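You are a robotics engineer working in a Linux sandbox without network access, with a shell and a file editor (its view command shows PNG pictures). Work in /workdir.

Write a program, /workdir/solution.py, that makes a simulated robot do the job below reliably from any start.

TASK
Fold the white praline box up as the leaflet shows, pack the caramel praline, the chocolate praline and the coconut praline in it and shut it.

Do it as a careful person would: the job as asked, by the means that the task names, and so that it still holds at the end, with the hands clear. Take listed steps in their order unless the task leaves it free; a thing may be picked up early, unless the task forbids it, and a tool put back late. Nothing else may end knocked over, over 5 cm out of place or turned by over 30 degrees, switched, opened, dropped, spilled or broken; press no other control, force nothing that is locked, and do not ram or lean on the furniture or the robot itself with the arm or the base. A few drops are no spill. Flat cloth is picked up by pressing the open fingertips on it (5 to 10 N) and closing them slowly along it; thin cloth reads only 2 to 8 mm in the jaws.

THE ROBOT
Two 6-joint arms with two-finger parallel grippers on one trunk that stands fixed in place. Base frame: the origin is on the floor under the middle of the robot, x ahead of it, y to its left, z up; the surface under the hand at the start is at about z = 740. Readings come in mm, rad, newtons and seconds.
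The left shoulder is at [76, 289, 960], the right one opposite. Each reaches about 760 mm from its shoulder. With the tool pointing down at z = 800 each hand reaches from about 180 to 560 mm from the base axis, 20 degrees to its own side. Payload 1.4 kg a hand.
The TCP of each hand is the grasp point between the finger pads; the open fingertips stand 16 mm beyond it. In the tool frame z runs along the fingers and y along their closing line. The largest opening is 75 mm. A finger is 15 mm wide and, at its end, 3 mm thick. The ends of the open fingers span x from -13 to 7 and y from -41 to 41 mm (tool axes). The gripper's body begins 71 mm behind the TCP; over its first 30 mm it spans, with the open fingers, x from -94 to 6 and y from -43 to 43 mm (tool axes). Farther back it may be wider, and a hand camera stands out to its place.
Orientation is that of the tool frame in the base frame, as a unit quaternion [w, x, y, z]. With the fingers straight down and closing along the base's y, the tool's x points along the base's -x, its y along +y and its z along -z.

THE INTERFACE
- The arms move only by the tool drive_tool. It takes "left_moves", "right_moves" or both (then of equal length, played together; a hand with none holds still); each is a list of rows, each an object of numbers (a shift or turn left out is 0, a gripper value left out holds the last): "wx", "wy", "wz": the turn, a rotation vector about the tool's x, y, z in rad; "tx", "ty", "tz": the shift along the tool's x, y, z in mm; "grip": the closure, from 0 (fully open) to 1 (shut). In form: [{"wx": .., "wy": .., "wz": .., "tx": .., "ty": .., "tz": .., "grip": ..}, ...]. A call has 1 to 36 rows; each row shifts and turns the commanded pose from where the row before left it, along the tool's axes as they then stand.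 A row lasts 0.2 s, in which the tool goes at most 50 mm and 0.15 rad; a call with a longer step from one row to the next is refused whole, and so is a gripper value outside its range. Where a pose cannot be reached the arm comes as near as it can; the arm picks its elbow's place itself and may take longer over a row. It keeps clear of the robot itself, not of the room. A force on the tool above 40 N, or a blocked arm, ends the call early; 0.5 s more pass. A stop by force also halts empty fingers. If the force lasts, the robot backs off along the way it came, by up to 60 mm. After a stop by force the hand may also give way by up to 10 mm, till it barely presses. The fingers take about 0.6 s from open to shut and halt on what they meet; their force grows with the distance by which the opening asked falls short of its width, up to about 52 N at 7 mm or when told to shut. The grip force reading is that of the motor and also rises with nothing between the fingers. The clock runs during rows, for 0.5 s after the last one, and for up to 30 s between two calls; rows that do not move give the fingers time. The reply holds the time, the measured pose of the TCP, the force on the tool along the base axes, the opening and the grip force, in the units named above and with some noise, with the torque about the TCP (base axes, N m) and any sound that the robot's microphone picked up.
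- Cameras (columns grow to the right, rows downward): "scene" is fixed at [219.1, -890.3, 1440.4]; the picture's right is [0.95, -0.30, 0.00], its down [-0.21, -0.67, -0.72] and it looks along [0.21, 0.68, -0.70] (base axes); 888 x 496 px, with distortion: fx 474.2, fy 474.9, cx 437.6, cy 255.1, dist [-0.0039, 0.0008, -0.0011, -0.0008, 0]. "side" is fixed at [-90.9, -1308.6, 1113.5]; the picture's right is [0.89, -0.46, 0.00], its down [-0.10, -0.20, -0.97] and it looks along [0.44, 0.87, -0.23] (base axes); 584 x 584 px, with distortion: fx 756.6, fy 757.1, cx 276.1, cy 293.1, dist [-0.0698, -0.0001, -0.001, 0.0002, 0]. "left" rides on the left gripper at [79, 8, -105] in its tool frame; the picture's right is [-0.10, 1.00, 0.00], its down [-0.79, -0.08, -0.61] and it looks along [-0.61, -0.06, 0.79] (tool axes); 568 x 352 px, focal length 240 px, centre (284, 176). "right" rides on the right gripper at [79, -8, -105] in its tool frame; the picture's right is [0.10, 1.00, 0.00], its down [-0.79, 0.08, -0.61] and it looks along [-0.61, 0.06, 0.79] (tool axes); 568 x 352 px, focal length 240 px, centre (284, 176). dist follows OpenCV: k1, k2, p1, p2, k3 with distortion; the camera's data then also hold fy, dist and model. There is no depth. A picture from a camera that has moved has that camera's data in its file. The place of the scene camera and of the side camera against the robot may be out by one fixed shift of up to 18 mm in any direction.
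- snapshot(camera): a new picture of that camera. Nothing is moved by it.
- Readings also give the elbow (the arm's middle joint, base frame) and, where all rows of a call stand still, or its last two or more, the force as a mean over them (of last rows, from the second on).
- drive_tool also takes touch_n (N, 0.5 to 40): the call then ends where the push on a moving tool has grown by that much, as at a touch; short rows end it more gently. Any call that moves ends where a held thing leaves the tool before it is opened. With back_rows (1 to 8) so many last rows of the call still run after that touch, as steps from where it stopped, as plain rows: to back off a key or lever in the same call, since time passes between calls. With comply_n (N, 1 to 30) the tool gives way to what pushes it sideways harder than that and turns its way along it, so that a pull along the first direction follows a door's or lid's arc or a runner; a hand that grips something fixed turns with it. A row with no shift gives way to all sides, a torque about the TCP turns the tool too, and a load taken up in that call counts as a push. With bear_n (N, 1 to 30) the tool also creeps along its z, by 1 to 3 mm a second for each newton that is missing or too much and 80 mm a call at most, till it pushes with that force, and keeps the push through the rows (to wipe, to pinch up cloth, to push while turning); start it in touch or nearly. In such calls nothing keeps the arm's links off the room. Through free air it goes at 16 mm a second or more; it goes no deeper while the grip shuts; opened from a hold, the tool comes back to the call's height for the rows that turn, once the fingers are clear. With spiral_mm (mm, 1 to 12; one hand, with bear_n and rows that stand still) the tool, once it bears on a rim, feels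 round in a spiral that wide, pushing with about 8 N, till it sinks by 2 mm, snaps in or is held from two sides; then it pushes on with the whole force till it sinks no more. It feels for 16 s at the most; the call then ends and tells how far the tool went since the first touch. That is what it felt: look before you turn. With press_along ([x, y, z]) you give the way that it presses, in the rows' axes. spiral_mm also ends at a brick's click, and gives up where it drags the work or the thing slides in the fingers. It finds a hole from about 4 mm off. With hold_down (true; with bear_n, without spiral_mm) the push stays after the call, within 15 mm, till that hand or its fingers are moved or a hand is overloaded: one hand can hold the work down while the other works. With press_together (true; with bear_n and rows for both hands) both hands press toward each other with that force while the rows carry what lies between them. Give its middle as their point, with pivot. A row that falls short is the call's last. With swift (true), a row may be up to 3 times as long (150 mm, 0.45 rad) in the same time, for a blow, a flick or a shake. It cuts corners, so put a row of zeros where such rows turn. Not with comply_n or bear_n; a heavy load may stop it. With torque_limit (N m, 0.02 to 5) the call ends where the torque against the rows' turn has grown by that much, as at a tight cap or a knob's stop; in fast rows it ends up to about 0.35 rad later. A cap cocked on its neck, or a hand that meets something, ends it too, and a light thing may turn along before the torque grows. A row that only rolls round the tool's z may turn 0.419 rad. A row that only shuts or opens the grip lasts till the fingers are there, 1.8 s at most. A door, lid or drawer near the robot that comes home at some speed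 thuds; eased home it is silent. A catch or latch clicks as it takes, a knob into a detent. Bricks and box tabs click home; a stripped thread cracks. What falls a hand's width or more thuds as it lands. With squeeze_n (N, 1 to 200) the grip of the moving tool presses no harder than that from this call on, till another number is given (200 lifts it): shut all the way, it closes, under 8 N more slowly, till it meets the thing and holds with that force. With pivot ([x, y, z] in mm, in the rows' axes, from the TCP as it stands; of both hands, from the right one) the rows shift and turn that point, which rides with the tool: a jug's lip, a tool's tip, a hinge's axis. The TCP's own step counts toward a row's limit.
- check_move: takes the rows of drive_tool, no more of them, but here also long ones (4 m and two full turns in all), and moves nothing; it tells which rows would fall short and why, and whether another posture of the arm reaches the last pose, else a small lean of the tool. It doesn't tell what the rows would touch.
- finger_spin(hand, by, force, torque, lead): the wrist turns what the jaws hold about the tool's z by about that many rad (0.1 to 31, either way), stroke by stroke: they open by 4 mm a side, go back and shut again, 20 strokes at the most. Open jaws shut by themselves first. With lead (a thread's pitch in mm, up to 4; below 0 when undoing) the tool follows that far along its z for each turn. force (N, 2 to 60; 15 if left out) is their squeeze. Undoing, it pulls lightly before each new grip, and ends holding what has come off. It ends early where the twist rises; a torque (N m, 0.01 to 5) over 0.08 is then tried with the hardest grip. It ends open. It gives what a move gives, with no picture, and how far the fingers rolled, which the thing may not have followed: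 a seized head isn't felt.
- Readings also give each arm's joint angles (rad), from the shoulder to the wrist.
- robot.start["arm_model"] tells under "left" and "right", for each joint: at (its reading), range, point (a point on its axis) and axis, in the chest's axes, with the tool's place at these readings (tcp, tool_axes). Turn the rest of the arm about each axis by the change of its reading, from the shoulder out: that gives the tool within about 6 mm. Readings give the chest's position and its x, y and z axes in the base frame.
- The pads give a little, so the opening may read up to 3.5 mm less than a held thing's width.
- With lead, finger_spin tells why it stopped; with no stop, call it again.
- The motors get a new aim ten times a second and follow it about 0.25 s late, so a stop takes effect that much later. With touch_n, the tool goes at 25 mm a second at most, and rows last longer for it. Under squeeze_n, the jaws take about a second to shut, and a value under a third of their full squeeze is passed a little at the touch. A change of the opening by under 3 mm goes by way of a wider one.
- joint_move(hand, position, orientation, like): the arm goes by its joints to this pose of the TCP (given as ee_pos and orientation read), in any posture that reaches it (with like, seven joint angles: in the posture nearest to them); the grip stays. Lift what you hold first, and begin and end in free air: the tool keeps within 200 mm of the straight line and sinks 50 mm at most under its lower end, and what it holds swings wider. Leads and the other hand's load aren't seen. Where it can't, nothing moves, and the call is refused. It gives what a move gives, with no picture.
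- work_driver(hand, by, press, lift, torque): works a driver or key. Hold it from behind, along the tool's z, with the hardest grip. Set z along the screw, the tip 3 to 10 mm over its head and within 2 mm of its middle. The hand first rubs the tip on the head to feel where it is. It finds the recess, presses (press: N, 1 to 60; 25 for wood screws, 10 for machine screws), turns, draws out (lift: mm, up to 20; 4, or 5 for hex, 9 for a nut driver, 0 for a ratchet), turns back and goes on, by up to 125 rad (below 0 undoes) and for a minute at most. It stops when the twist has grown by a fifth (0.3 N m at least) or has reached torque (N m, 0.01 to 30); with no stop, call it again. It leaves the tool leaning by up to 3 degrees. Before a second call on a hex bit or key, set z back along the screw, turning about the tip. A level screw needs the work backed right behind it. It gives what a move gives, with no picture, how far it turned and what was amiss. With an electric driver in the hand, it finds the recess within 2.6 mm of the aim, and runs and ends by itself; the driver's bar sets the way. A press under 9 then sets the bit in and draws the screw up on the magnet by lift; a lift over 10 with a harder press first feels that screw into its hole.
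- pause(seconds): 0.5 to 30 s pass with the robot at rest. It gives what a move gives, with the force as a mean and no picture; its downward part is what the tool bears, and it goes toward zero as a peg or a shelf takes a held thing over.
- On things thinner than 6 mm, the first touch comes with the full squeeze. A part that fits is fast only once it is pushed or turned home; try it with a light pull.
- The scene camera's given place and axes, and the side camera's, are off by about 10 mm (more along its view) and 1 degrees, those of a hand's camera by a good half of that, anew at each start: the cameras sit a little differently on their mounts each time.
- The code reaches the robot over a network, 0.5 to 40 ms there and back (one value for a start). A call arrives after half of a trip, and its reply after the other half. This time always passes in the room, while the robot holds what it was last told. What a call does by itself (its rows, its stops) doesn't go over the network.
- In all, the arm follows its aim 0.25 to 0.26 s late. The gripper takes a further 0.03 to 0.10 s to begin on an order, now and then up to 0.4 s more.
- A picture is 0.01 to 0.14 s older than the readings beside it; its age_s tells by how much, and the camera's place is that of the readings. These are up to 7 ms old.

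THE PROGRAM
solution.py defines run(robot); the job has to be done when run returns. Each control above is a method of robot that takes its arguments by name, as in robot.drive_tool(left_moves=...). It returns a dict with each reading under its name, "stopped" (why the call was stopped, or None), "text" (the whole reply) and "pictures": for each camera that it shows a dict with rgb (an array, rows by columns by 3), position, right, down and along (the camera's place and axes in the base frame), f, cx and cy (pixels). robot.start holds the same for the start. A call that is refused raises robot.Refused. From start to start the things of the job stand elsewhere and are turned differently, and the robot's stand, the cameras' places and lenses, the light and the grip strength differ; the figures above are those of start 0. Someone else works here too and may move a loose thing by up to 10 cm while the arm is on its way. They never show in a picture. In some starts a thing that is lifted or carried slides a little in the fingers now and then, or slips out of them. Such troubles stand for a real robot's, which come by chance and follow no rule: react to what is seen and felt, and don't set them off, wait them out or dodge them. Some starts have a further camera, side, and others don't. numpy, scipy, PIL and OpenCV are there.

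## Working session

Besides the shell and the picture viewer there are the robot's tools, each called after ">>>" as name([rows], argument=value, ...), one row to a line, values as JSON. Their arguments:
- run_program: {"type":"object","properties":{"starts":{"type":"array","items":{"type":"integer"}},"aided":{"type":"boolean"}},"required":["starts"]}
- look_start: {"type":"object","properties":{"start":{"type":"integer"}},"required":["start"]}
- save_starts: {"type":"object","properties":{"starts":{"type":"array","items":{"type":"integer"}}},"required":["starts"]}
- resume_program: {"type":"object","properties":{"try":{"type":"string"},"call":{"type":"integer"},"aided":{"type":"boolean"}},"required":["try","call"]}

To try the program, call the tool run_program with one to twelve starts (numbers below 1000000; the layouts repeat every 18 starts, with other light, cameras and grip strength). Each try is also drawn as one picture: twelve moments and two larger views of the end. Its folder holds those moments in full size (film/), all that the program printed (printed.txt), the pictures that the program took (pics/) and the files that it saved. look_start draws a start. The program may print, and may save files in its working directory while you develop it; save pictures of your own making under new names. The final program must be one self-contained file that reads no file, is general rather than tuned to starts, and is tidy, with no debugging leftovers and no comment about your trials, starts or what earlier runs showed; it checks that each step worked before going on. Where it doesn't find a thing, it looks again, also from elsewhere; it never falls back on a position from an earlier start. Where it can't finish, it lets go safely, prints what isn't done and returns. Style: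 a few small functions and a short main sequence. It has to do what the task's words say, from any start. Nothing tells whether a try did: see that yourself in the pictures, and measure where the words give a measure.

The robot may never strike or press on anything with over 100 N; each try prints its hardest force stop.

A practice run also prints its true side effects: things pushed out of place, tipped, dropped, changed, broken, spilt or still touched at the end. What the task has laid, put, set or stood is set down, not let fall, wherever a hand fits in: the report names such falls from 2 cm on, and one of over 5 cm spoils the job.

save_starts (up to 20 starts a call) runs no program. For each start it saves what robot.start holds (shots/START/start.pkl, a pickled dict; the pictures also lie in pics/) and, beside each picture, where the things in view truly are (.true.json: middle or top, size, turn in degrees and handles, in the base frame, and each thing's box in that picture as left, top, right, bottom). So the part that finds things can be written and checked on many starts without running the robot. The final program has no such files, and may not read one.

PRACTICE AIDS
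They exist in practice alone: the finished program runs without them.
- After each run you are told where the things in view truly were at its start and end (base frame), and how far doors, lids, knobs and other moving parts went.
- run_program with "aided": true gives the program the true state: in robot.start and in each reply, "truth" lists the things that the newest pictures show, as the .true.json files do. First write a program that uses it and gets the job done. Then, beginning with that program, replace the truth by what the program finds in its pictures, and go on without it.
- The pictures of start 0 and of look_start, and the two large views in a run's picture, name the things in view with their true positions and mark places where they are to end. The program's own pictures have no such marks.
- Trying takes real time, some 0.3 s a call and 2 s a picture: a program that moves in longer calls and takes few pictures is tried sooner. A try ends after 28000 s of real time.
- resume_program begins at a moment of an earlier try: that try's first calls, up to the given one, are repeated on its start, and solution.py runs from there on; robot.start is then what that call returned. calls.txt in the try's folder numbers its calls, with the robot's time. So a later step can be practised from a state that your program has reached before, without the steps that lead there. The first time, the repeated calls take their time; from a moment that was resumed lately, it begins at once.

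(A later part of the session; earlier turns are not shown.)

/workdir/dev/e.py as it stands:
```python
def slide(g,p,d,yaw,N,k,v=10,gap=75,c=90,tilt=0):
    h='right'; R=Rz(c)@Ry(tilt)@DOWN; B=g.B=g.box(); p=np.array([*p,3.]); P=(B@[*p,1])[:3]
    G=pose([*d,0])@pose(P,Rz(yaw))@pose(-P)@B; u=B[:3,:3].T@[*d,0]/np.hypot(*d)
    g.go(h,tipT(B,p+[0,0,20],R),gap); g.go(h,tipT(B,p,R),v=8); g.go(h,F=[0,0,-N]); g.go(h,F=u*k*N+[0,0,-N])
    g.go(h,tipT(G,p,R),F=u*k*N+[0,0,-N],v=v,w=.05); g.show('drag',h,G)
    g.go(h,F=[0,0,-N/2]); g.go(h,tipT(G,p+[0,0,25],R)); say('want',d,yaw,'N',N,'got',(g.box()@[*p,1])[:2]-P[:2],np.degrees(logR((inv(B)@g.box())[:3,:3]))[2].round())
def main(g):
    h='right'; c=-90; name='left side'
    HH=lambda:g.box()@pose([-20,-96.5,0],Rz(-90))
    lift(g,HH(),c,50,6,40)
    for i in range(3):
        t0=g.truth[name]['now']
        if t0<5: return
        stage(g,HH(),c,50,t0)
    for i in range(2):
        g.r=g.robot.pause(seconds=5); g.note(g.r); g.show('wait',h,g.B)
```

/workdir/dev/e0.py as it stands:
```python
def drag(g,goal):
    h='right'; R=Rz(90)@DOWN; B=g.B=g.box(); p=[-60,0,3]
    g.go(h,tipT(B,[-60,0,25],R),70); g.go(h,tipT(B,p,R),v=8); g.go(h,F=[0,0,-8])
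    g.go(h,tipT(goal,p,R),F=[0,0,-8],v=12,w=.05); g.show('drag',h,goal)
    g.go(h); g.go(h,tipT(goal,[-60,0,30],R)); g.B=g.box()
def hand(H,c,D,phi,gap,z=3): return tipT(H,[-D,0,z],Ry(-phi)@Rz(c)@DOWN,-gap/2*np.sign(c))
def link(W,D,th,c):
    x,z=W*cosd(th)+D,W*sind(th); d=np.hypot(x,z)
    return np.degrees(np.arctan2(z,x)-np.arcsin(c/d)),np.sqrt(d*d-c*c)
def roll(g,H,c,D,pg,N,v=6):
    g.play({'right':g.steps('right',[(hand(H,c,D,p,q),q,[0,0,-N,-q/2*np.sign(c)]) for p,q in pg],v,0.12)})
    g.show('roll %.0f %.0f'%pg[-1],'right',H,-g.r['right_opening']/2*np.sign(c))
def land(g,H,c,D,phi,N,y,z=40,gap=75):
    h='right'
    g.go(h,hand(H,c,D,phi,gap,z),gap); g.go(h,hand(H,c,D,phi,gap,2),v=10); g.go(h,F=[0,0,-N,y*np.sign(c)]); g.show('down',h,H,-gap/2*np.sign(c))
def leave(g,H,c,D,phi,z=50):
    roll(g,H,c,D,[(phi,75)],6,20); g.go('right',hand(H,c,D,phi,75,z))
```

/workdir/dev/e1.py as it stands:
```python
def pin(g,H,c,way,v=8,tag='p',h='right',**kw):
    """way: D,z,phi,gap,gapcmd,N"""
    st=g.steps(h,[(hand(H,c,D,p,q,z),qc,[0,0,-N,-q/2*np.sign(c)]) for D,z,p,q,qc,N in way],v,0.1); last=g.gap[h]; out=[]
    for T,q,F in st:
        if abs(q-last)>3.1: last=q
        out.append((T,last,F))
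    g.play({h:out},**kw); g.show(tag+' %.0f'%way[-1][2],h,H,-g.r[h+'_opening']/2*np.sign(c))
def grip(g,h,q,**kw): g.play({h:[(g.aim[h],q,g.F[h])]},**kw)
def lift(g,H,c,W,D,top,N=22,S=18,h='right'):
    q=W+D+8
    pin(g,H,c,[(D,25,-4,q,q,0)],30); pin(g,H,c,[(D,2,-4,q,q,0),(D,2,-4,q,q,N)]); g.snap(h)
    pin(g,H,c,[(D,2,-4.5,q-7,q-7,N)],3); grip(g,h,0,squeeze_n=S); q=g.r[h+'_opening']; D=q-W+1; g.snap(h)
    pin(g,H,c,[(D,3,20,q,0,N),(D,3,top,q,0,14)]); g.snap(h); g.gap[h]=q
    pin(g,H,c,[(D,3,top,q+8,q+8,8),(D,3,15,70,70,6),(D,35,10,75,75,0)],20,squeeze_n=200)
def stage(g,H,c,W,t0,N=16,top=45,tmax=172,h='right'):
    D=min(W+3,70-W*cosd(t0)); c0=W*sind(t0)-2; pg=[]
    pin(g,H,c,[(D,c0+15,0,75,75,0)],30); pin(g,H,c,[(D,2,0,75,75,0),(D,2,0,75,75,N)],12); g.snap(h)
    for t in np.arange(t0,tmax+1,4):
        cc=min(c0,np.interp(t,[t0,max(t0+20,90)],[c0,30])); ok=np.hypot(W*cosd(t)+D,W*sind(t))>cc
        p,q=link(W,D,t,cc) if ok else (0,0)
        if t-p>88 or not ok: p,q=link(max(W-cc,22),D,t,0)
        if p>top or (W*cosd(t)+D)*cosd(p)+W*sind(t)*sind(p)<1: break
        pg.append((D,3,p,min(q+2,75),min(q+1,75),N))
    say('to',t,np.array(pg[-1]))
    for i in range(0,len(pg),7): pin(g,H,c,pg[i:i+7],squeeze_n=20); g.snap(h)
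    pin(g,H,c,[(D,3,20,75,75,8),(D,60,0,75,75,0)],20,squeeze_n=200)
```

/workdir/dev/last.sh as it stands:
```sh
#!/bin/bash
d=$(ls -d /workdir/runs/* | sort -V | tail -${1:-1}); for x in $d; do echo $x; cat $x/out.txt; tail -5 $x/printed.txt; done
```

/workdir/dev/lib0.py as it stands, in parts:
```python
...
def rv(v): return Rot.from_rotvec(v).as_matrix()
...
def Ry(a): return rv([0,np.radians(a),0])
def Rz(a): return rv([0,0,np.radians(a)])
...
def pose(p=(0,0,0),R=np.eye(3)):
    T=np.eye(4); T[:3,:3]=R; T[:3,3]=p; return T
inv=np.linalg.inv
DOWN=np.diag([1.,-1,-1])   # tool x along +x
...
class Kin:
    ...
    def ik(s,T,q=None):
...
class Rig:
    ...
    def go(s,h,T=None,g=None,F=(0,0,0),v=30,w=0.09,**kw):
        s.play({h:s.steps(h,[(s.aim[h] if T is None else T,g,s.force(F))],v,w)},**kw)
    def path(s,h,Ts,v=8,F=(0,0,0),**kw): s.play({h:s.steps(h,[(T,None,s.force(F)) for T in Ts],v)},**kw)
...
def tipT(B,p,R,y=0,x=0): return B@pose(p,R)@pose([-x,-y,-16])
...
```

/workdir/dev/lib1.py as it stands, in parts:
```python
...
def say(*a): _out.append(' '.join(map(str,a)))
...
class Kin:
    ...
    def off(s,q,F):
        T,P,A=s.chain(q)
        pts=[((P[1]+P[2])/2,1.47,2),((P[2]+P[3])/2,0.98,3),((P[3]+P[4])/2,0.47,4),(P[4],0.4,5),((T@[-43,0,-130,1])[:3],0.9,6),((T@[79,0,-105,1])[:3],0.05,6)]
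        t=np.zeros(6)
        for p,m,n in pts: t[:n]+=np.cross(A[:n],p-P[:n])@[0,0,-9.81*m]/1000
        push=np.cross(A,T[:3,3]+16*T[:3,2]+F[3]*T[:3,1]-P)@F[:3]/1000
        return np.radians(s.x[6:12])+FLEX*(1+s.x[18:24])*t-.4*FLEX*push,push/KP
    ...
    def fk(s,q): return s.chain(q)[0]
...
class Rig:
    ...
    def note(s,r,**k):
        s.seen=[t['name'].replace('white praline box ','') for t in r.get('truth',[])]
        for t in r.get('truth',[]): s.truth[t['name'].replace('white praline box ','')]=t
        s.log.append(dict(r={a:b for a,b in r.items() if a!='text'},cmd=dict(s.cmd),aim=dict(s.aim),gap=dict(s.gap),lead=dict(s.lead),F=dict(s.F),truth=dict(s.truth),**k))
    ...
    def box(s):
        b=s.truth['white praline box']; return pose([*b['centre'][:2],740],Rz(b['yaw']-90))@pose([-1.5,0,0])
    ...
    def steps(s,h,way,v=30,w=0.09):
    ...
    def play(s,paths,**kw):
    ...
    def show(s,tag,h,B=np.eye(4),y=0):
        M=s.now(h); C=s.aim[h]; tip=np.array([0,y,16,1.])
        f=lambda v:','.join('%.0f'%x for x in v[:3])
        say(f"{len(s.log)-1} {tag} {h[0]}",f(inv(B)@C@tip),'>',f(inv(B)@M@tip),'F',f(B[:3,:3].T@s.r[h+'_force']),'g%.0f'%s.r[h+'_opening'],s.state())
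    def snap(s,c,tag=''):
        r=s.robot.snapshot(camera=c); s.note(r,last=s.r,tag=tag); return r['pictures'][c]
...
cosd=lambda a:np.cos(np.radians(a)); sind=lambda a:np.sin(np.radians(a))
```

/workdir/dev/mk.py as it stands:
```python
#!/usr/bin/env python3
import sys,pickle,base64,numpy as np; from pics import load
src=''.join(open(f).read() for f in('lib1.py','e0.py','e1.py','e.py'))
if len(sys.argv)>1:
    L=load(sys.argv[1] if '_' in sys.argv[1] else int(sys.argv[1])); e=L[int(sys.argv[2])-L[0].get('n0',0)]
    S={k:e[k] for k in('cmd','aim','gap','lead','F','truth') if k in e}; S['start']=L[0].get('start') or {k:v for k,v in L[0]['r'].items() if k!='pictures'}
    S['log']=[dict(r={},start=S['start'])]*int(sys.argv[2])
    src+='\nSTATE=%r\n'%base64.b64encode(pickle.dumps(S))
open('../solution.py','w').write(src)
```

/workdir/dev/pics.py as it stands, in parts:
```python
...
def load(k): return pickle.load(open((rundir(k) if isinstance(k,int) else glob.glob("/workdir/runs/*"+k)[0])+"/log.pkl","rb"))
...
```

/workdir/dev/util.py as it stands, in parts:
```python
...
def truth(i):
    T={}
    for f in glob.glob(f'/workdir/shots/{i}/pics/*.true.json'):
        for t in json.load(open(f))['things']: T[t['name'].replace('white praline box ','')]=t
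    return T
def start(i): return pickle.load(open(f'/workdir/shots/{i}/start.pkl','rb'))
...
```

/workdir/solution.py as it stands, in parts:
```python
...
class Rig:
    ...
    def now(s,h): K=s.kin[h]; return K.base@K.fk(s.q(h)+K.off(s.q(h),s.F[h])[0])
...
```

```bash
cd /workdir/dev; python3 - <<'E'
s=open('e1.py').read()
s=s.replace("pg.append((D,3,p,min(q+2,75),min(q+1,75),N))","pg.append((D,3,p,min(q,75),min(q-5,75),N))").replace("pg[i:i+7],squeeze_n=20); g.snap(h)","pg[i:i+7],squeeze_n=13)\n    g.snap(h); g.gap[h]=g.r[h+'_opening']")
open('e1.py','w').write(s)
E
sed -i '/^    lift(g/d' e.py; ./mk.py 16 45
```

```text
(no output)
```

>>> resume_program(try="016_start13", call=45, aided=true)

```text
start 13: the program ran to its end; ended at 102 s after 26 calls; force stops 0; side effects: none; picture: runs/017_start13/film.png
truly, at the start (base frame, mm): white praline box middle [404.0, -51.0, 741.0], turned 179.0 degrees; caramel praline middle [478.0, 294.0, 758.0], turned -86.0 degrees; white praline box inside top [404.0, -53.0, 743.0], turned 179.0 degrees; chocolate praline middle [398.0, 289.0, 758.0], turned -46.0 degrees; coconut praline middle [318.0, 283.0, 758.0], turned -6.0 degrees; white praline box right side middle [283.0, -50.0, 741.0], turned to 0.0 degrees (shut 90.0, open 0.0); praline board middle [398.0, 289.0, 745.0], turned 94.0 degrees; white praline box right front ear middle [284.0, 78.0, 741.0], turned to -0.0 degrees (shut 90.0, open 0.0); white praline box right back ear middle [281.0, -176.0, 741.0], turned to 0.0 degrees (shut 90.0, open 0.0); white praline box inner wall middle [406.0, 132.0, 741.0], turned to 0.0 degrees (shut 90.0, open 0.0); white praline box front wall middle [405.0, 76.0, 741.0], turned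 to -0.0 degrees (shut 90.0, open 0.0); white praline box wall top middle [406.0, 104.0, 741.0], turned to -0.0 degrees (shut 90.0, open 0.0); white praline box back wall middle [403.0, -178.0, 741.0], turned to -0.0 degrees (shut 90.0, open 0.0); white praline box left side middle [526.0, -52.0, 741.0], turned to 0.0 degrees (shut 90.0, open 0.0); white praline box right lid wing middle [290.0, -301.0, 741.0], turned to 0.0 degrees (shut 90.0, open 0.0); white praline box left front ear middle [527.0, 75.0, 741.0], turned to -0.0 degrees (shut 90.0, open 0.0)
truly, at the end (base frame, mm): white praline box middle [372.0, -180.0, 742.0], turned 175.0 degrees; caramel praline middle [478.0, 294.0, 758.0], turned -86.0 degrees; white praline box inside top [372.0, -181.0, 743.0], turned 175.0 degrees; chocolate praline middle [398.0, 289.0, 758.0], turned -46.0 degrees; coconut praline middle [318.0, 283.0, 758.0], turned -6.0 degrees; white praline box left side middle [492.0, -191.0, 749.0], turned to 18.0 degrees (shut 90.0, open 0.0); white praline box left back ear middle [480.0, -316.0, 749.0], turned to 0.2 degrees (shut 90.0, open 0.0); white praline box left front ear middle [504.0, -64.0, 749.0], turned to 0.0 degrees (shut 90.0, open 0.0); white praline box back wall middle [360.0, -306.0, 742.0], turned to -0.0 degrees (shut 90.0, open 0.0); white praline box front wall middle [384.0, -53.0, 742.0], turned to 0.3 degrees (shut 90.0, open 0.0); white praline box wall top middle [387.0, -25.0, 742.0], turned to -0.0 degrees (shut 90.0, open 0.0); white praline box left lid wing middle [460.0, -441.0, 742.0], turned to 0.2 degrees (shut 90.0, open 0.0); white praline box inner wall middle [389.0, 3.0, 742.0], turned to -0.0 degrees (shut 90.0, open 0.0); white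 praline box right side middle [251.0, -168.0, 742.0], turned to 0.3 degrees (shut 90.0, open 0.0); white praline box lid middle [349.0, -427.0, 741.0], turned to 0.0 degrees (shut 90.0, open 0.0); white praline box right back ear middle [239.0, -294.0, 742.0], turned to 0.3 degrees (shut 90.0, open 0.0)
truly, parts that move: white praline box right side turns from 90 (shut) to 0 (open) degrees: 0 at the start, 0 to 0.3 on the way, 0.3 at the end; white praline box right front ear turns from 90 (shut) to 0 (open) degrees: -0 at the start, -0 to -0 on the way, -0 at the end; white praline box right back ear turns from 90 (shut) to 0 (open) degrees: 0 at the start, 0 to 0.3 on the way, 0.3 at the end; white praline box inner wall turns from 90 (shut) to 0 (open) degrees: 0 at the start, 0 to 0 on the way, -0 at the end; white praline box front wall turns from 90 (shut) to 0 (open) degrees: -0 at the start, -0 to 0.3 on the way, 0.3 at the end; white praline box wall top turns from 90 (shut) to 0 (open) degrees: -0 at the start, -0 to -0 on the way, -0 at the end; white praline box back wall turns from 90 (shut) to 0 (open) degrees: -0 at the start, -0 to 0.1 on the way, -0 at the end; white praline box left side turns from 90 (shut) to 0 (open) degrees: 0 at the start, 0 to 44.1 on the way, 18 at the end
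```

```bash
cd /workdir/dev; ./last.sh
```

```text
/workdir/runs/017_start13
46 p 0 r -21,-0,28 > -22,-1,28 F -7,-2,1 g72 | 374,-180,741 y175 t0 LS17
47 p 0 r -21,-0,2 > -22,-0,3 F -1,-1,19 g72 | 374,-180,741 y175 t0 LS17
to 81.3 [22.3  3.  43.1 57.6 52.6 16. ]
49 p 18 r -20,-0,4 > -17,1,4 F 2,1,14 g63 | 373,-180,741 y175 t0 LS19
50 p 37 r -20,-0,5 > -18,1,6 F 3,2,13 g54 | 374,-180,741 y175 t0 LS19
51 p 43 r -21,-0,4 > -20,-0,4 F 1,0,17 g54 | 374,-180,741 y175 t0 LS19
53 p 0 r -22,-0,60 > -24,-1,59 F -11,-3,0 g75 | 371,-180,741 y175 t0 LS19
54 p 0 r -23,-0,29 > -24,1,29 F 2,1,2 g75 | 371,-180,741 y175 t0 LS19
55 p 0 r -23,-0,2 > -25,1,3 F 1,-2,19 g75 | 371,-180,741 y175 t0 LS19
to 83.2 [22.8  3.  42.5 56.9 51.9 16. ]
57 p 18 r -21,-0,4 > -20,0,5 F 4,2,15 g63 | 372,-180,741 y175 t0 LS18
58 p 37 r -21,-0,5 > -20,-0,6 F 1,2,14 g54 | 373,-180,741 y175 t0 LS18
59 p 43 r -22,-0,4 > -21,-1,5 F 0,1,18 g54 | 373,-180,741 y175 t0 LS18
61 p 0 r -23,-0,60 > -23,-1,61 F -8,-4,0 g75 | 373,-180,741 y175 t0 LS18
62 p 0 r -22,-0,29 > -23,-1,29 F 2,0,3 g75 | 373,-180,741 y175 t0 LS18
63 p 0 r -22,-0,2 > -24,-1,3 F -2,0,20 g75 | 373,-180,741 y175 t0 LS18
to 82.3 [22.5  3.  42.8 57.2 52.2 16. ]
65 p 18 r -21,-0,3 > -21,1,4 F 4,2,13 g64 | 372,-180,741 y175 t0 LS18
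66 p 37 r -21,-0,4 > -20,1,6 F 2,1,15 g57 | 373,-179,741 y175 t0 LS18
67 p 43 r -21,0,4 > -20,-1,5 F -0,2,17 g54 | 373,-179,741 y175 t0 LS18
69 p 0 r -23,-0,60 > -23,-1,60 F -6,-1,-0 g75 | 372,-180,742 y175 t0 LS18
70 wait r -20,-110,60 > -21,-111,60 F -2,5,1 g75 | 372,-180,742 y175 t0 LS18
71 wait r -20,-110,60 > -21,-111,60 F -1,5,-0 g75 | 372,-180,742 y175 t0 LS18
```

```bash
cd /workdir/dev; cat > /tmp/r.py <<'E'
import sys; sys.path.insert(0,'/workdir/dev')
from lib0 import *; from util import start
K=Kin(start(13),'right')
def rng(p,ang,c):
    H=pose([*p,740],Rz(ang)); out=[]
    for sg in(-1,1):
        q=None; last=None
        for phi in range(0,66,5):
            th=90+sg*phi; T=tipT(H,[20*np.cos(np.radians(th))+(15 if sg<0 else 0),0,15],Ry(-sg*phi)@Rz(c)@DOWN); q,m=K.ik(T,q)
            if m<0.03: break
            W=[T@[x,y,z,1] for x in(-90,0) for y in(-50,50) for z in(-90,-150,-220)]
            if any(w[0]<155 and w[2]<925 for w in W): break
            last=sg*phi
        out.append(last)
    return out
for name,ang in(('far',0),('near',180),('tuck',-90),('front',90)):
    print(name)
    for x in ((420,460,500,540) if name=='far' else (230,270,310,350) if name=='near' else (330,380,440)):
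        print(x,' | '.join('%d: %s %s'%(y,rng((x,y),ang,-90),rng((x,y),ang,90)) for y in ((-50,-150,-300,-450,-550) if name in('far','near') else (-450,-550,-650) if name=='tuck' else (-150,-50,50))).replace(', ',','))
E
python3 /tmp/r.py
```

```text
far
420 -50: [-10,65] [None,None] | -150: [-20,65] [-25,55] | -300: [-25,55] [-25,55] | -450: [-25,55] [-20,65] | -550: [None,None] [-10,65]
460 -50: [-5,65] [None,None] | -150: [-15,65] [-20,60] | -300: [-20,55] [-20,55] | -450: [-20,60] [-15,65] | -550: [None,None] [-5,65]
500 -50: [None,65] [-5,5] | -150: [-5,65] [-10,65] | -300: [-10,60] [-10,60] | -450: [-10,65] [-5,65] | -550: [-5,5] [None,65]
540 -50: [None,None] [None,65] | -150: [0,65] [-5,65] | -300: [-5,65] [-5,65] | -450: [-5,65] [0,65] | -550: [None,65] [None,None]
near
230 -50: [None,None] [0,45] | -150: [None,None] [0,55] | -300: [0,60] [0,60] | -450: [0,55] [None,None] | -550: [0,45] [None,None]
270 -50: [None,None] [-15,40] | -150: [None,None] [-15,45] | -300: [-15,50] [-15,50] | -450: [-15,45] [None,None] | -550: [-15,40] [None,None]
310 -50: [None,None] [-30,35] | -150: [-5,45] [-30,40] | -300: [-25,45] [-25,45] | -450: [-30,40] [-5,45] | -550: [-30,35] [None,None]
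350 -50: [None,None] [-30,25] | -150: [-20,35] [-30,35] | -300: [-30,40] [-30,40] | -450: [-30,35] [-20,35] | -550: [-30,25] [None,None]
tuck
330 -450: [-45,65] [None,None] | -550: [-30,65] [None,None] | -650: [-10,65] [None,None]
380 -450: [-40,65] [None,None] | -550: [-20,65] [None,None] | -650: [-5,65] [None,None]
440 -450: [-30,65] [None,None] | -550: [-10,65] [None,None] | -650: [None,None] [None,None]
front
330 -150: [None,None] [-45,65] | -50: [None,None] [-30,65] | 50: [None,None] [-10,65]
380 -150: [None,None] [-40,65] | -50: [None,None] [-20,65] | 50: [None,None] [-5,65]
440 -150: [None,None] [-30,65] | -50: [None,None] [-10,65] | 50: [None,None] [None,None]
```

```bash
cd /workdir/dev; cat >> e1.py <<'E'
def mid(g,H,c,way,v=8,tag='m',h='right',**kw):
    """way: x,z,phi,gapcmd,N"""
    g.play({h:g.steps(h,[(tipT(H,[x,0,z],Ry(-p)@Rz(c)@DOWN),q,[0,0,-N,0]) for x,z,p,q,N in way],v,0.1)},**kw); g.show(tag+' %.0f'%way[-1][2],h,H)
def cam(g,H,c,W,t0,lo,hi,name,N=4,h='right',wait=0):
    p=max(lo,t0-90); u=np.array([cosd(p),sind(p)]); w=np.array([-sind(p),cosd(p)]); d=np.array([cosd(t0),sind(t0)])
    E=W*d+[0,1.5]
    for r in range(8,W):
        I=r*d+[0,3.5]; gap=(E-I)@u
        if (I+gap*u)[1]>2: break
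    M=I+gap/2*u; q=gap+14; say('r',r,'gap',gap)
    mid(g,H,c,[(*(M+w*((E-I)@w+12)),p,q,0)],30); mid(g,H,c,[(*M,p,q,0)]); g.snap(h)
    grip(g,h,0,squeeze_n=200); g.show('shut',h,H); g.snap(h); q=g.r[h+'_opening']
    if q>8:
        mid(g,H,c,[(*(r*w+[0,1.5]+M)/2,p,0,N)]); q=g.r[h+'_opening']
    lag=np.degrees(np.arcsin(np.clip(q/(W-r),0,1)))*(q>4)
    way=[(r*cosd(a+90-lag)+q/2*cosd(a),1.5+r*sind(a+90-lag)+q/2*sind(a),a,0,N) for a in np.linspace(p,hi,9)]
    for i in range(3): mid(g,H,c,way[3*i:3*i+3])
    g.snap(h)
    if wait: g.r=g.robot.pause(seconds=wait); g.note(g.r)
    g.gap[h]=g.r[h+'_opening']; t1=0.62*(g.truth[name]['now']-12); p=max(lo,t1-80); q=min(70,W*cosd(t1-p)+20); x=W*cosd(t1-p)/2
    mid(g,H,c,[(x*cosd(p),12+x*sind(p),p,q,0),(x*cosd(p)-50*sind(p),12+x*sind(p)+50*cosd(p),p,q,0)],15)
E
cat > e.py <<'E'
def main(g):
    h='right'; c=-90; name='left side'
    HH=lambda:g.box()@pose([-20,-96.5,0],Rz(-90))
    for i in range(3):
        t0=g.truth[name]['now']
        cam(g,HH(),c,50,t0,-12,58,name,wait=10*(i==2))
    for i in range(2):
        g.r=g.robot.pause(seconds=5); g.note(g.r); g.show('wait',h,g.B)
E
./mk.py 16 45
```

```text
(no output)
```

>>> resume_program(try="016_start13", call=45, aided=true)

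```text
start 13: the program ran to its end; ended at 119 s after 33 calls; force stops 0; side effects: none; picture: runs/018_start13/film.png
truly, at the start (base frame, mm): white praline box middle [404.0, -51.0, 741.0], turned 179.0 degrees; caramel praline middle [478.0, 294.0, 758.0], turned -86.0 degrees; white praline box inside top [404.0, -53.0, 743.0], turned 179.0 degrees; chocolate praline middle [398.0, 289.0, 758.0], turned -46.0 degrees; coconut praline middle [318.0, 283.0, 758.0], turned -6.0 degrees; white praline box right side middle [283.0, -50.0, 741.0], turned to 0.0 degrees (shut 90.0, open 0.0); praline board middle [398.0, 289.0, 745.0], turned 94.0 degrees; white praline box right front ear middle [284.0, 78.0, 741.0], turned to -0.0 degrees (shut 90.0, open 0.0); white praline box right back ear middle [281.0, -176.0, 741.0], turned to 0.0 degrees (shut 90.0, open 0.0); white praline box inner wall middle [406.0, 132.0, 741.0], turned to 0.0 degrees (shut 90.0, open 0.0); white praline box front wall middle [405.0, 76.0, 741.0], turned to -0.0 degrees (shut 90.0, open 0.0); white praline box wall top middle [406.0, 104.0, 741.0], turned to -0.0 degrees (shut 90.0, open 0.0); white praline box back wall middle [403.0, -178.0, 741.0], turned to -0.0 degrees (shut 90.0, open 0.0); white praline box left side middle [526.0, -52.0, 741.0], turned to 0.0 degrees (shut 90.0, open 0.0); white praline box right lid wing middle [290.0, -301.0, 741.0], turned to 0.0 degrees (shut 90.0, open 0.0); white praline box left front ear middle [527.0, 75.0, 741.0], turned to -0.0 degrees (shut 90.0, open 0.0)
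truly, at the end (base frame, mm): white praline box middle [376.0, -180.0, 741.0], turned 175.0 degrees; caramel praline middle [478.0, 294.0, 758.0], turned -86.0 degrees; white praline box inside top [376.0, -181.0, 743.0], turned 175.0 degrees; chocolate praline middle [398.0, 289.0, 758.0], turned -46.0 degrees; coconut praline middle [318.0, 283.0, 758.0], turned -6.0 degrees; white praline box left side middle [473.0, -188.0, 767.0], turned to 87.7 degrees (shut 90.0, open 0.0); white praline box left back ear middle [467.0, -314.0, 766.0], turned to -11.5 degrees (shut 90.0, open 0.0); white praline box left front ear middle [490.0, -62.0, 766.0], turned to -11.3 degrees (shut 90.0, open 0.0); white praline box back wall middle [364.0, -306.0, 742.0], turned to 0.0 degrees (shut 90.0, open 0.0); white praline box front wall middle [387.0, -53.0, 742.0], turned to 0.0 degrees (shut 90.0, open 0.0); white praline box wall top middle [390.0, -25.0, 742.0], turned to 0.0 degrees (shut 90.0, open 0.0); white praline box right side middle [255.0, -169.0, 742.0], turned to 0.4 degrees (shut 90.0, open 0.0); white praline box inner wall middle [392.0, 3.0, 742.0], turned to 0.0 degrees (shut 90.0, open 0.0); white praline box left lid wing middle [465.0, -440.0, 742.0], turned to 0.2 degrees (shut 90.0, open 0.0); white praline box right back ear middle [243.0, -294.0, 742.0], turned to 0.3 degrees (shut 90.0, open 0.0); white praline box lid middle [354.0, -427.0, 742.0], turned to -0.0 degrees (shut 90.0, open 0.0)
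truly, parts that move: white praline box right side turns from 90 (shut) to 0 (open) degrees: 0 at the start, 0 to 0.4 on the way, 0.4 at the end; white praline box right front ear turns from 90 (shut) to 0 (open) degrees: -0 at the start, -0 to 0.2 on the way, 0.2 at the end; white praline box right back ear turns from 90 (shut) to 0 (open) degrees: 0 at the start, 0 to 0.3 on the way, 0.3 at the end; white praline box inner wall turns from 90 (shut) to 0 (open) degrees: 0 at the start, 0 to 0 on the way, 0 at the end; white praline box front wall turns from 90 (shut) to 0 (open) degrees: -0 at the start, -0 to 0.3 on the way, 0 at the end; white praline box wall top turns from 90 (shut) to 0 (open) degrees: -0 at the start, -0 to -0 on the way, 0 at the end; white praline box back wall turns from 90 (shut) to 0 (open) degrees: -0 at the start, -0 to 0.1 on the way, 0 at the end; white praline box left side turns from 90 (shut) to 0 (open) degrees: 0 at the start, 0 to 147.3 on the way, 87.7 at the end
```

```bash
cd /workdir/dev; ./last.sh
```

```text
/workdir/runs/018_start13
r 16 gap 30.066178644327618
46 m -12 r 36,-0,31 > 35,-2,32 F -16,-5,1 g44 | 374,-180,741 y175 t0 LS17
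47 m -12 r 30,0,5 > 29,2,6 F 8,2,-0 g44 | 374,-180,741 y175 t0 LS17
49 shut r 30,0,5 > 10,1,35 F 2,2,10 g3 | 371,-180,741 y175 t0 LS72
51 m 6 r -0,-0,18 > -5,1,38 F 4,2,12 g2 | 371,-180,741 y175 t0 LS94
52 m 32 r -7,-0,16 > -2,2,31 F -1,1,9 g2 | 394,-180,741 y174 t0 LS125
53 m 58 r -13,0,11 > -6,3,25 F 4,1,11 g4 | 398,-181,741 y174 t0 LS142 LF-9 LB-9
55 m 1 r 4,-0,62 > 3,-1,60 F -2,-1,-3 g28 | 376,-182,742 y175 t0 LS73 LF-1 LB-1
r 8 gap 3.8572407440972425
56 m -12 r 15,0,62 > 13,-1,63 F -13,-3,-0 g17 | 376,-182,742 y175 t0 LS73 LF-1 LB-1
57 m -12 r 4,-0,11 > 1,2,10 F -4,-2,3 g17 | 376,-182,742 y175 t0 LS73 LF-1 LB-1
59 shut r 4,-0,11 > 0,2,10 F -4,-2,3 g2 | 375,-181,741 y175 t0 LS77 LF-1 LB-1
61 m 6 r 0,0,10 > -2,1,11 F 7,2,3 g2 | 375,-181,741 y175 t0 LS95 LF-1 LB-1
62 m 32 r -3,-0,9 > -5,1,10 F 3,0,4 g2 | 375,-181,741 y175 t0 LS121 LF-1 LB-1
63 m 58 r -6,0,7 > -8,1,8 F 2,1,14 g3 | 375,-181,741 y175 t0 LS144 LF-10 LB-10
65 m 2 r 3,-0,62 > 2,0,60 F 1,1,-3 g28 | 374,-181,741 y175 t0 LS77 LF-1 LB-1
r 8 gap 1.4419748640469607
66 m -12 r 13,-0,62 > 13,-1,63 F -10,-2,0 g15 | 374,-181,741 y175 t0 LS77 LF-1 LB-1
67 m -12 r 3,0,11 > 1,1,11 F 1,0,2 g15 | 374,-181,741 y175 t0 LS77 LF-1 LB-1
69 shut r 3,0,11 > 1,1,11 F -1,-2,3 g2 | 374,-181,741 y175 t0 LS77 LF-1 LB-1
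71 m 6 r 0,-0,10 > -1,1,12 F 8,3,4 g2 | 374,-180,741 y175 t0 LS95 LF-1 LB-1
72 m 32 r -3,-0,9 > -5,1,11 F 3,-0,5 g2 | 374,-180,741 y175 t0 LS121 LF-1 LB-1
73 m 58 r -6,0,7 > -7,2,10 F 4,3,13 g3 | 375,-180,742 y175 t0 LS144 LF-10 LB-10
76 m 4 r 1,-0,62 > -1,3,62 F -1,-1,-3 g28 | 376,-180,741 y175 t0 LS88 LF-11 LB-12
77 wait r -21,-98,62 > -18,-96,62 F -1,1,-3 g28 | 376,-180,741 y175 t0 LS88 LF-11 LB-12
78 wait r -21,-98,62 > -18,-96,63 F -1,1,-2 g28 | 376,-180,741 y175 t0 LS88 LF-11 LB-12
```

```bash
cd /workdir/dev; python3 - <<'E'
s=open('e1.py').read()
s=s[:s.index('def stage')]+s[s.index('def mid'):s.index('def cam')]+'''
def wait(g,t): g.r=g.robot.pause(seconds=t); g.note(g.r)
def cam(g,H,c,W,t0,lo,hi,name,N=5,h='right',hold=0):
    p=max(lo,t0-90); u=np.array([cosd(p),sind(p)]); w=np.array([-sind(p),cosd(p)]); d=np.array([cosd(t0),sind(t0)])
    E=W*d+[0,1.5]
    for r in range(10,int(W)):
        I=r*d+[0,3.5]; gap=(E-I)@u
        if (I+gap*u)[1]>2: break
    M=I+gap/2*u; q=gap+14; say('r',r,'gap %.0f'%gap)
    mid(g,H,c,[(*(M+w*((E-I)@w+12)),p,q,0)],30); mid(g,H,c,[(*M,p,q,0)])
    mid(g,H,c,[(*M,p,gap,2),(*(r*w+[0,1.5]),p,0,8)],4); grip(g,h,0); g.show('shut',h,H)
    r=max(r,((inv(H)@g.now(h)@[0,0,16,1])[2]-2)/cosd(p))
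    mid(g,H,c,[(-r*sind(a),1.5+r*cosd(a),a,0,N) for a in np.linspace(p,hi,9)]); g.snap(h)
    if hold: wait(g,hold)
    g.gap[h]=g.r[h+'_opening']; t1=0.65*(g.truth[name]['now']-12); p=max(lo,t1-85); q=min(70,W*cosd(t1-p)+24); x=W*cosd(t1-p)/2
    mid(g,H,c,[(x*cosd(p),14+x*sind(p),p,q,0),(x*cosd(p)-50*sind(p),14+x*sind(p)+50*cosd(p),p,q,0)],15)
def via(g,h,z=830):
    T=g.aim[h].copy(); T[2,3]=max(T[2,3],z); g.go(h,T)
'''
s=s.replace("g.go(h,","g.go(h,").replace("    pin(g,H,c,[(D,25,-4,q,q,0)],30);","    via(g,h); pin(g,H,c,[(D,75,-4,q,q,0),(D,25,-4,q,q,0)],30);")
open('e1.py','w').write(s)
E
cat > e.py <<'E'
def main(g):
    h='right'
    for name,p,a,c,W,lo,hi,holds in(('right side',[-20,96.5],90,90,50,-12,42,(20,30)),('left lid wing',[-250,-91.8],-90,90,42,-12,55,(10,)),('right lid wing',[-250,91.8],90,-90,42,-10,42,(5,10))):
        HH=lambda:g.box()@pose([*p,0],Rz(a))
        if name=='right side': g.go(h,tipT(g.box(),[-20,0,90],Rz(180)@Rz(-180)@Rz(180)@DOWN))
        if name=='left lid wing': g.go(h,tipT(g.box(),[-120,0,90],Rz(90)@DOWN))
        lift(g,HH(),c,W,6,hi-5)
        for t in holds: cam(g,HH(),c,W,g.truth[name]['now'],lo,hi,name,hold=t)
E
./mk.py 18 76
cat > fake.py <<'E'
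import sys,pickle,runpy,numpy as np,os
from lib0 import *; from pics import load
L=load(int(sys.argv[1])); e=L[int(sys.argv[2])]
class Fake:
    Refused=RuntimeError
    def __init__(s):
        s.start=e['r']; st=L[0].get('start') or L[0]['r']; s.K={h:Kin(st,h) for h in('left','right')}; s.r=dict(e['r']); s.c=dict(e['cmd']); s.t=0
        s.r['truth']=[dict(t,now=max(t['now'],20)) if 'now' in t else t for t in e['truth'].values()]; s.r['text']=''; s.r['stopped']=None
    def drive_tool(s,**k):
        for h in s.K:
            for r in k.get(h+'_moves',[]):
                t=[r[a] for a in('tx','ty','tz')]; w=[r[a] for a in('wx','wy','wz')]; assert np.linalg.norm(t)<=50 and np.linalg.norm(w)<=.15
                s.c[h]=s.c[h]@pose(t,rv(w)); q,m=s.K[h].ik(s.c[h],np.array(s.r[h+'_joint angles'])[J])
                if m<0: print('cmd out of reach',h,s.c[h][:3,3],np.degrees(q)); continue
                s.r[h+'_joint angles']=list(np.insert(q,2,0))
                if 'grip' in r: s.r[h+'_opening']=max(75*(1-r['grip']),45 if k.get('squeeze_n',200)<50 else 0)
        s.t+=.5+.2*max(len(k.get(h+'_moves',[])) for h in s.K); return dict(s.r)
    def pause(s,seconds): s.t+=seconds; return dict(s.r)
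    def snapshot(s,camera): return dict(pictures={camera:None})
os.chdir('/tmp'); f=Fake()
try: runpy.run_path('/workdir/solution.py')['run'](f); print('ok',f.t)
except Exception: import traceback; traceback.print_exc(limit=-4); os.system('tail -3 out.txt')
E
python3 fake.py 18 76
```

```text
ok 179.1
```

>>> resume_program(try="018_start13", call=76, aided=true)

```text
start 13: the program crashed; ended at 251 s after 46 calls; force stops 0; side effects: none; picture: runs/019_start13/film.png
truly, at the start (base frame, mm): white praline box middle [404.0, -51.0, 741.0], turned 179.0 degrees; caramel praline middle [478.0, 294.0, 758.0], turned -86.0 degrees; white praline box inside top [404.0, -53.0, 743.0], turned 179.0 degrees; chocolate praline middle [398.0, 289.0, 758.0], turned -46.0 degrees; coconut praline middle [318.0, 283.0, 758.0], turned -6.0 degrees; white praline box right side middle [283.0, -50.0, 741.0], turned to 0.0 degrees (shut 90.0, open 0.0); praline board middle [398.0, 289.0, 745.0], turned 94.0 degrees; white praline box right front ear middle [284.0, 78.0, 741.0], turned to -0.0 degrees (shut 90.0, open 0.0); white praline box right back ear middle [281.0, -176.0, 741.0], turned to 0.0 degrees (shut 90.0, open 0.0); white praline box inner wall middle [406.0, 132.0, 741.0], turned to 0.0 degrees (shut 90.0, open 0.0); white praline box front wall middle [405.0, 76.0, 741.0], turned to -0.0 degrees (shut 90.0, open 0.0); white praline box wall top middle [406.0, 104.0, 741.0], turned to -0.0 degrees (shut 90.0, open 0.0); white praline box back wall middle [403.0, -178.0, 741.0], turned to -0.0 degrees (shut 90.0, open 0.0); white praline box left side middle [526.0, -52.0, 741.0], turned to 0.0 degrees (shut 90.0, open 0.0);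 white praline box right lid wing middle [290.0, -301.0, 741.0], turned to 0.0 degrees (shut 90.0, open 0.0); white praline box left front ear middle [527.0, 75.0, 741.0], turned to -0.0 degrees (shut 90.0, open 0.0)
truly, at the end (base frame, mm): white praline box middle [393.0, -182.0, 742.0], turned 173.0 degrees; caramel praline middle [478.0, 294.0, 758.0], turned -86.0 degrees; white praline box inside top [393.0, -184.0, 743.0], turned 173.0 degrees; chocolate praline middle [398.0, 289.0, 758.0], turned -46.0 degrees; coconut praline middle [318.0, 283.0, 758.0], turned -6.0 degrees; white praline box left lid wing middle [474.0, -445.0, 743.0], turned to 3.3 degrees (shut 90.0, open 0.0); white praline box left back ear middle [481.0, -319.0, 766.0], turned to -11.5 degrees (shut 90.0, open 0.0); white praline box lid middle [364.0, -429.0, 741.0], turned to 0.0 degrees (shut 90.0, open 0.0); white praline box lid flap middle [350.0, -545.0, 742.0], turned to 0.3 degrees (shut 90.0, open 0.0); white praline box back wall middle [378.0, -308.0, 742.0], turned to -0.0 degrees (shut 90.0, open 0.0); white praline box right lid wing middle [252.0, -419.0, 742.0], turned to 0.2 degrees (shut 90.0, open 0.0); white praline box left side middle [490.0, -194.0, 767.0], turned to 87.2 degrees (shut 90.0, open 0.0); blue dish cloth middle [631.0, -672.0, 759.0], its own corners [[521.0, -718.0, 746.0], [615.0, -635.0, 741.0], [754.0, -600.0, 741.0], [629.0, -726.0, 741.0]], 34% lying open; white praline box right back ear middle [258.0, -293.0, 744.0], turned to 0.3 degrees (shut 90.0, open 0.0); praline board middle [398.0, 289.0, 745.0], turned 94.0 degrees; white praline box right side middle [273.0, -167.0, 744.0], turned to 5.1 degrees (shut 90.0, open 0.0)
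truly, parts that move: white praline box right side turns from 90 (shut) to 0 (open) degrees: 0 at the start, 0 to 6.6 on the way, 5.1 at the end; white praline box right front ear turns from 90 (shut) to 0 (open) degrees: -0 at the start, -0 to 0.3 on the way, 0.3 at the end; white praline box right back ear turns from 90 (shut) to 0 (open) degrees: 0 at the start, 0 to 0.3 on the way, 0.3 at the end; white praline box inner wall turns from 90 (shut) to 0 (open) degrees: 0 at the start, 0 to 0 on the way, 0 at the end; white praline box front wall turns from 90 (shut) to 0 (open) degrees: -0 at the start, -0 to 0.3 on the way, 0 at the end; white praline box wall top turns from 90 (shut) to 0 (open) degrees: -0 at the start, -0 to -0 on the way, 0 at the end; white praline box back wall turns from 90 (shut) to 0 (open) degrees: -0 at the start, -0.1 to 0.1 on the way, -0 at the end; white praline box left side turns from 90 (shut) to 0 (open) degrees: 0 at the start, 0 to 147.3 on the way, 87.2 at the end
Traceback (most recent call last):
  File "solution.py", line 127, in run
    try: main(g)
         ~~~~^^^
  File "solution.py", line 188, in main
    lift(g,HH(),c,W,6,hi-5)
    ~~~~^^^^^^^^^^^^^^^^^^^
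  File "solution.py", line 157, in lift
    via(g,h); pin(g,H,c,[(D,75,-4,q,q,0),(D,25,-4,q,q,0)],30); pin(g,H,c,[(D,2,-4,q,q,0),(D,2,-4,q,q,N)]); g.snap(h)
    ~~~^^^^^
  File "solution.py", line 181, in via
    T=g.aim[h].copy(); T[2,3]=max(T[2,3],z); g.go(h,T)
                                             ~~~~^^^^^
  File "solution.py", line 114, in go
    s.play({h:s.steps(h,[(s.aim[h] if T is None else T,g,s.force(F))],v,w)},**kw)
    ~~~~~~^^^^^^^^^^^^^^^^^^^^^^^^^^^^^^^^^^^^^^^^^^^^^^^^^^^^^^^^^^^^^^^^^^^^^^^
  File "solution.py", line 90, in play
    if m<0: say('UNREACHABLE',h,T[:3,3],np.degrees(q)); raise RuntimeError('reach')
                                                        ^^^^^^^^^^^^^^^^^^^^^^^^^^^
RuntimeError: reach
```

```bash
cd /workdir/dev; ./last.sh | sed 's/LS88 LF-11 LB-1.//'
```

```text
/workdir/runs/019_start13
79 p -4 r -6,0,25 > -4,1,25 F -2,0,3 g64 | 376,-180,741 y175 t0 LS88 LB-12
   ! None ["right hand out of reach, approached as far as the arm can: row 8 (row 8: the arm would meet the robot's body; short by 6.0 mm and 0.017 rad)"]
80 p -4 r -6,0,2 > -5,3,4 F 2,-2,23 g64 | 376,-180,741 y175 t0 LS88 LB-12
82 p -4 r -6,0,2 > -5,3,4 F 5,-4,19 g56 | 375,-179,741 y175 t0 LS88 LB-12
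85 p 37 r 4,0,9 > -1,1,5 F 8,3,9 g34 | 377,-179,741 y175 t0 RS7 LS88 LB-12
87 p 10 r -4,0,35 > -11,-1,44 F -4,-2,-3 g75 | 381,-179,741 y174 t0 RS7 LS87 LB-12
r 28 gap 21
88 m -12 r 42,-0,21 > 32,-2,28 F -4,-3,-2 g35 | 381,-179,741 y174 t0 RS7 LS87 LB-12
89 m -12 r 38,0,5 > 29,2,10 F 2,-0,5 g35 | 382,-179,742 y174 t0 RS2 LS87 LB-12
90 m -12 r 6,-0,29 > 9,-1,28 F 1,-1,-2 g0 | 389,-182,741 y174 t0 RS5 LS87 LB-12
91 shut r 6,-0,29 > 9,-1,28 F 0,-0,-4 g0 | 389,-182,741 y174 t0 RS5 LS87 LB-12
92 m 42 r -19,0,22 > -39,-8,16 F 6,2,2 g0 | 389,-182,741 y174 t0 RS5 LS87 LF-11 LB-12
95 m -12 r 35,-0,58 > 27,-3,66 F -1,2,-1 g70 | 389,-182,741 y174 t0 RS5 LS87 LB-12
r 30 gap 20
96 m -12 r 43,-0,20 > 33,1,26 F 1,-1,4 g33 | 389,-182,741 y174 t0 RS5 LS87 LB-12
97 m -12 r 39,-0,4 > 30,1,10 F 1,-0,5 g34 | 390,-182,742 y174 t0 RS2 LS87 LB-12
98 m -12 r 6,-0,31 > 11,-0,28 F 0,-0,-4 g1 | 394,-183,741 y173 t0 RS5 LS87 LB-12
99 shut r 6,-0,31 > 10,-0,29 F 1,-0,-3 g1 | 394,-183,741 y173 t0 RS5 LS87 LB-12
100 m 42 r -20,0,24 > -39,-8,19 F 9,3,2 g1 | 394,-183,741 y173 t0 RS5 LS87 LF-11 LB-12
103 m -12 r 35,-0,58 > 26,-4,66 F -2,2,-6 g70 | 394,-183,741 y173 t0 RS5 LS87 LB-12
106 p -4 r -6,0,25 > 1,1,40 F 0,-0,2 g56 | 394,-183,741 y173 t0 RS5 LS87 LB-12
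107 p -4 r -6,0,2 > -2,1,4 F -2,-0,20 g56 | 394,-183,742 y173 t0 RS5 LS87 LB-12
109 p -4 r -6,0,2 > 0,0,5 F 8,-3,15 g49 | 395,-183,742 y174 t0 RS5 LS87 LB-12
112 p 50 r 10,0,18 > -1,8,8 F 2,-0,6 g5 | 394,-182,742 y173 t0 RS5 LS87 LB-12 LW3
114 p 10 r -1,0,35 > 4,6,46 F -8,2,-1 g72 | 393,-182,741 y173 t0 RS5 LS87 LB-12 LW3
r 28 gap 14
115 m -12 r 38,-0,17 > 45,4,37 F -15,4,0 g28 | 393,-182,741 y173 t0 RS5 LS87 LB-12 LW3
116 m -12 r 35,0,4 > 44,2,24 F -4,2,1 g28 | 393,-182,741 y173 t0 RS5 LS87 LB-12 LW3
117 m -12 r 6,-0,29 > 8,0,19 F 8,-0,-0 g0 | 393,-182,741 y173 t0 RS5 LS87 LB-12 LW3
118 shut r 6,-0,29 > 8,0,19 F 7,-2,-1 g0 | 393,-182,741 y173 t0 RS5 LS87 LB-12 LW3
119 m 55 r -23,-0,18 > -33,12,10 F 1,-0,3 g0 | 393,-182,741 y173 t0 RS5 LS87 LB-12 LW3
122 m -12 r 31,-0,59 > 38,4,76 F -7,2,-1 g66 | 393,-182,742 y173 t0 RS5 LS87 LB-12 LW3
UNREACHABLE right [ 487.3 -447.   830. ] [-23.1  67.2  37.   88.   93.6  74.4]
    ~~~~~~^^^^^^^^^^^^^^^^^^^^^^^^^^^^^^^^^^^^^^^^^^^^^^^^^^^^^^^^^^^^^^^^^^^^^^^
  File "solution.py", line 90, in play
    if m<0: say('UNREACHABLE',h,T[:3,3],np.degrees(q)); raise RuntimeError('reach')
                                                        ^^^^^^^^^^^^^^^^^^^^^^^^^^^
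RuntimeError: reach
```

```bash
cd /workdir/dev; python3 pics.py -1 3 480 81-86:170,90,400,230 108-113:170,90,400,230; python3 -c "
from pics import load
L=load(-1)
for i in (82,83,109,110): print(i,L[i]['r']['right_opening'],L[i]['r']['right_gripper_force'])
"
```

```text
82 56.5 0.1
83 52.7 16.2
109 48.9 0.6
110 43.9 14.9
```

View /workdir/view/a.png

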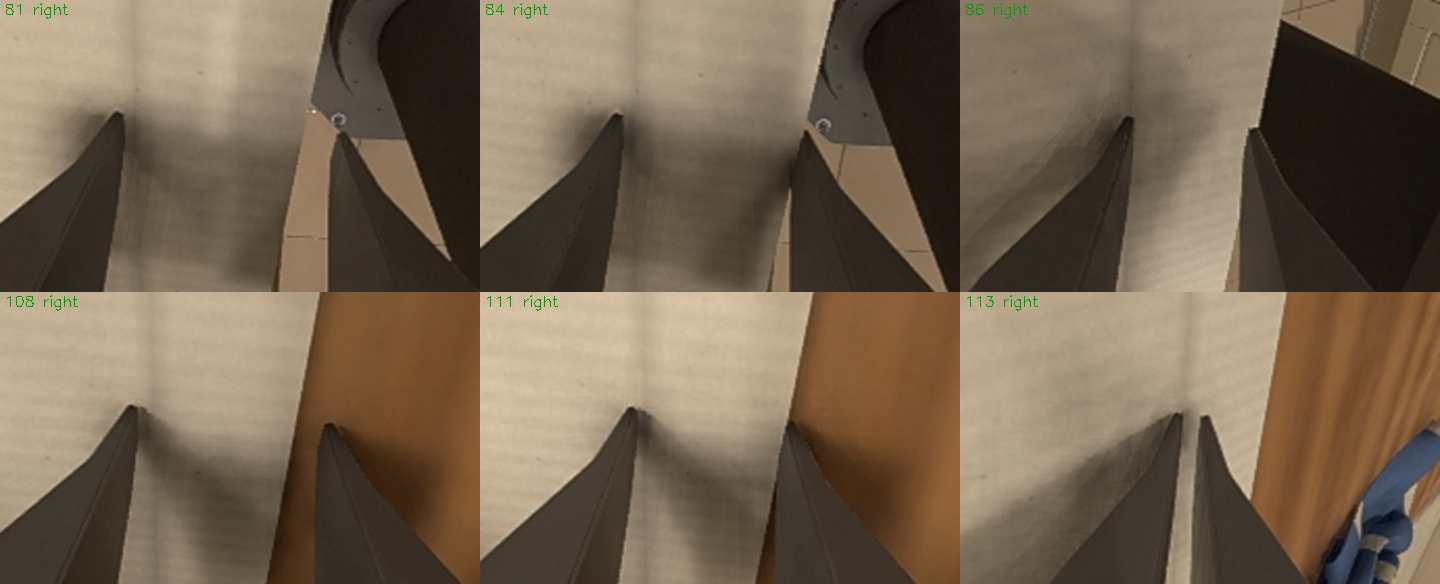

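```bash
cd /workdir/dev; cat > /tmp/t.py <<'E'
import sys; sys.path.insert(0,'/workdir/dev')
from lib1 import *; from pics import load
def tilt(run,idx,ang,c):
    L=load(run); K=Kin(L[0].get('start') or L[0]['r'],'right')
    for i in idx:
        r=L[i]['r']; q=np.array(r['right_joint angles'])[J]; T=K.base@K.fk(q+K.off(q,np.array([0,0,-20,0.]))[0]); R=Rz(ang).T@T[:3,:3]
        print(run,i,'phi %.1f along %.1f'%(np.degrees(np.arcsin(R[2,1]*np.sign(c))),np.degrees(np.arcsin(R[2,0]))),r['right_opening'],r['right_gripper_force'])
tilt(15,(37,38,40,41,43,45,47),-5,-90); tilt(19,(79,80,82,83),175,90); tilt(19,(106,107,109,110),-7,90); tilt(11,(9,11,13,14,15),0,-90)
E
python3 /tmp/t.py
```

```text
15 37 phi -3.9 along -0.4 64.1 0.0
15 38 phi -3.1 along 0.1 63.8 0.1
15 40 phi -2.5 along 0.2 57.3 2.7
15 41 phi -2.7 along 0.1 49.7 16.9
15 43 phi 12.9 along 0.0 49.1 14.3
15 45 phi 26.0 along 0.5 46.2 16.1
15 47 phi 40.6 along 0.0 46.1 15.7
19 79 phi -4.6 along 0.3 64.0 0.0
19 80 phi -4.3 along 0.9 63.9 0.2
19 82 phi -4.7 along 1.3 56.5 0.1
19 83 phi -4.8 along 1.4 52.7 16.2
19 106 phi -1.1 along -0.7 55.7 0.0
19 107 phi -2.3 along -0.7 55.7 0.1
19 109 phi -2.5 along -0.7 48.9 0.6
19 110 phi -2.6 along -0.7 43.9 14.9
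11 9 phi -2.1 along 0.3 73.8 0.1
11 11 phi -1.9 along 0.1 66.4 22.8
11 13 phi -1.9 along 0.3 66.2 21.1
11 14 phi 6.1 along 0.7 65.8 18.4
11 15 phi 18.2 along 0.4 53.7 11.6
```

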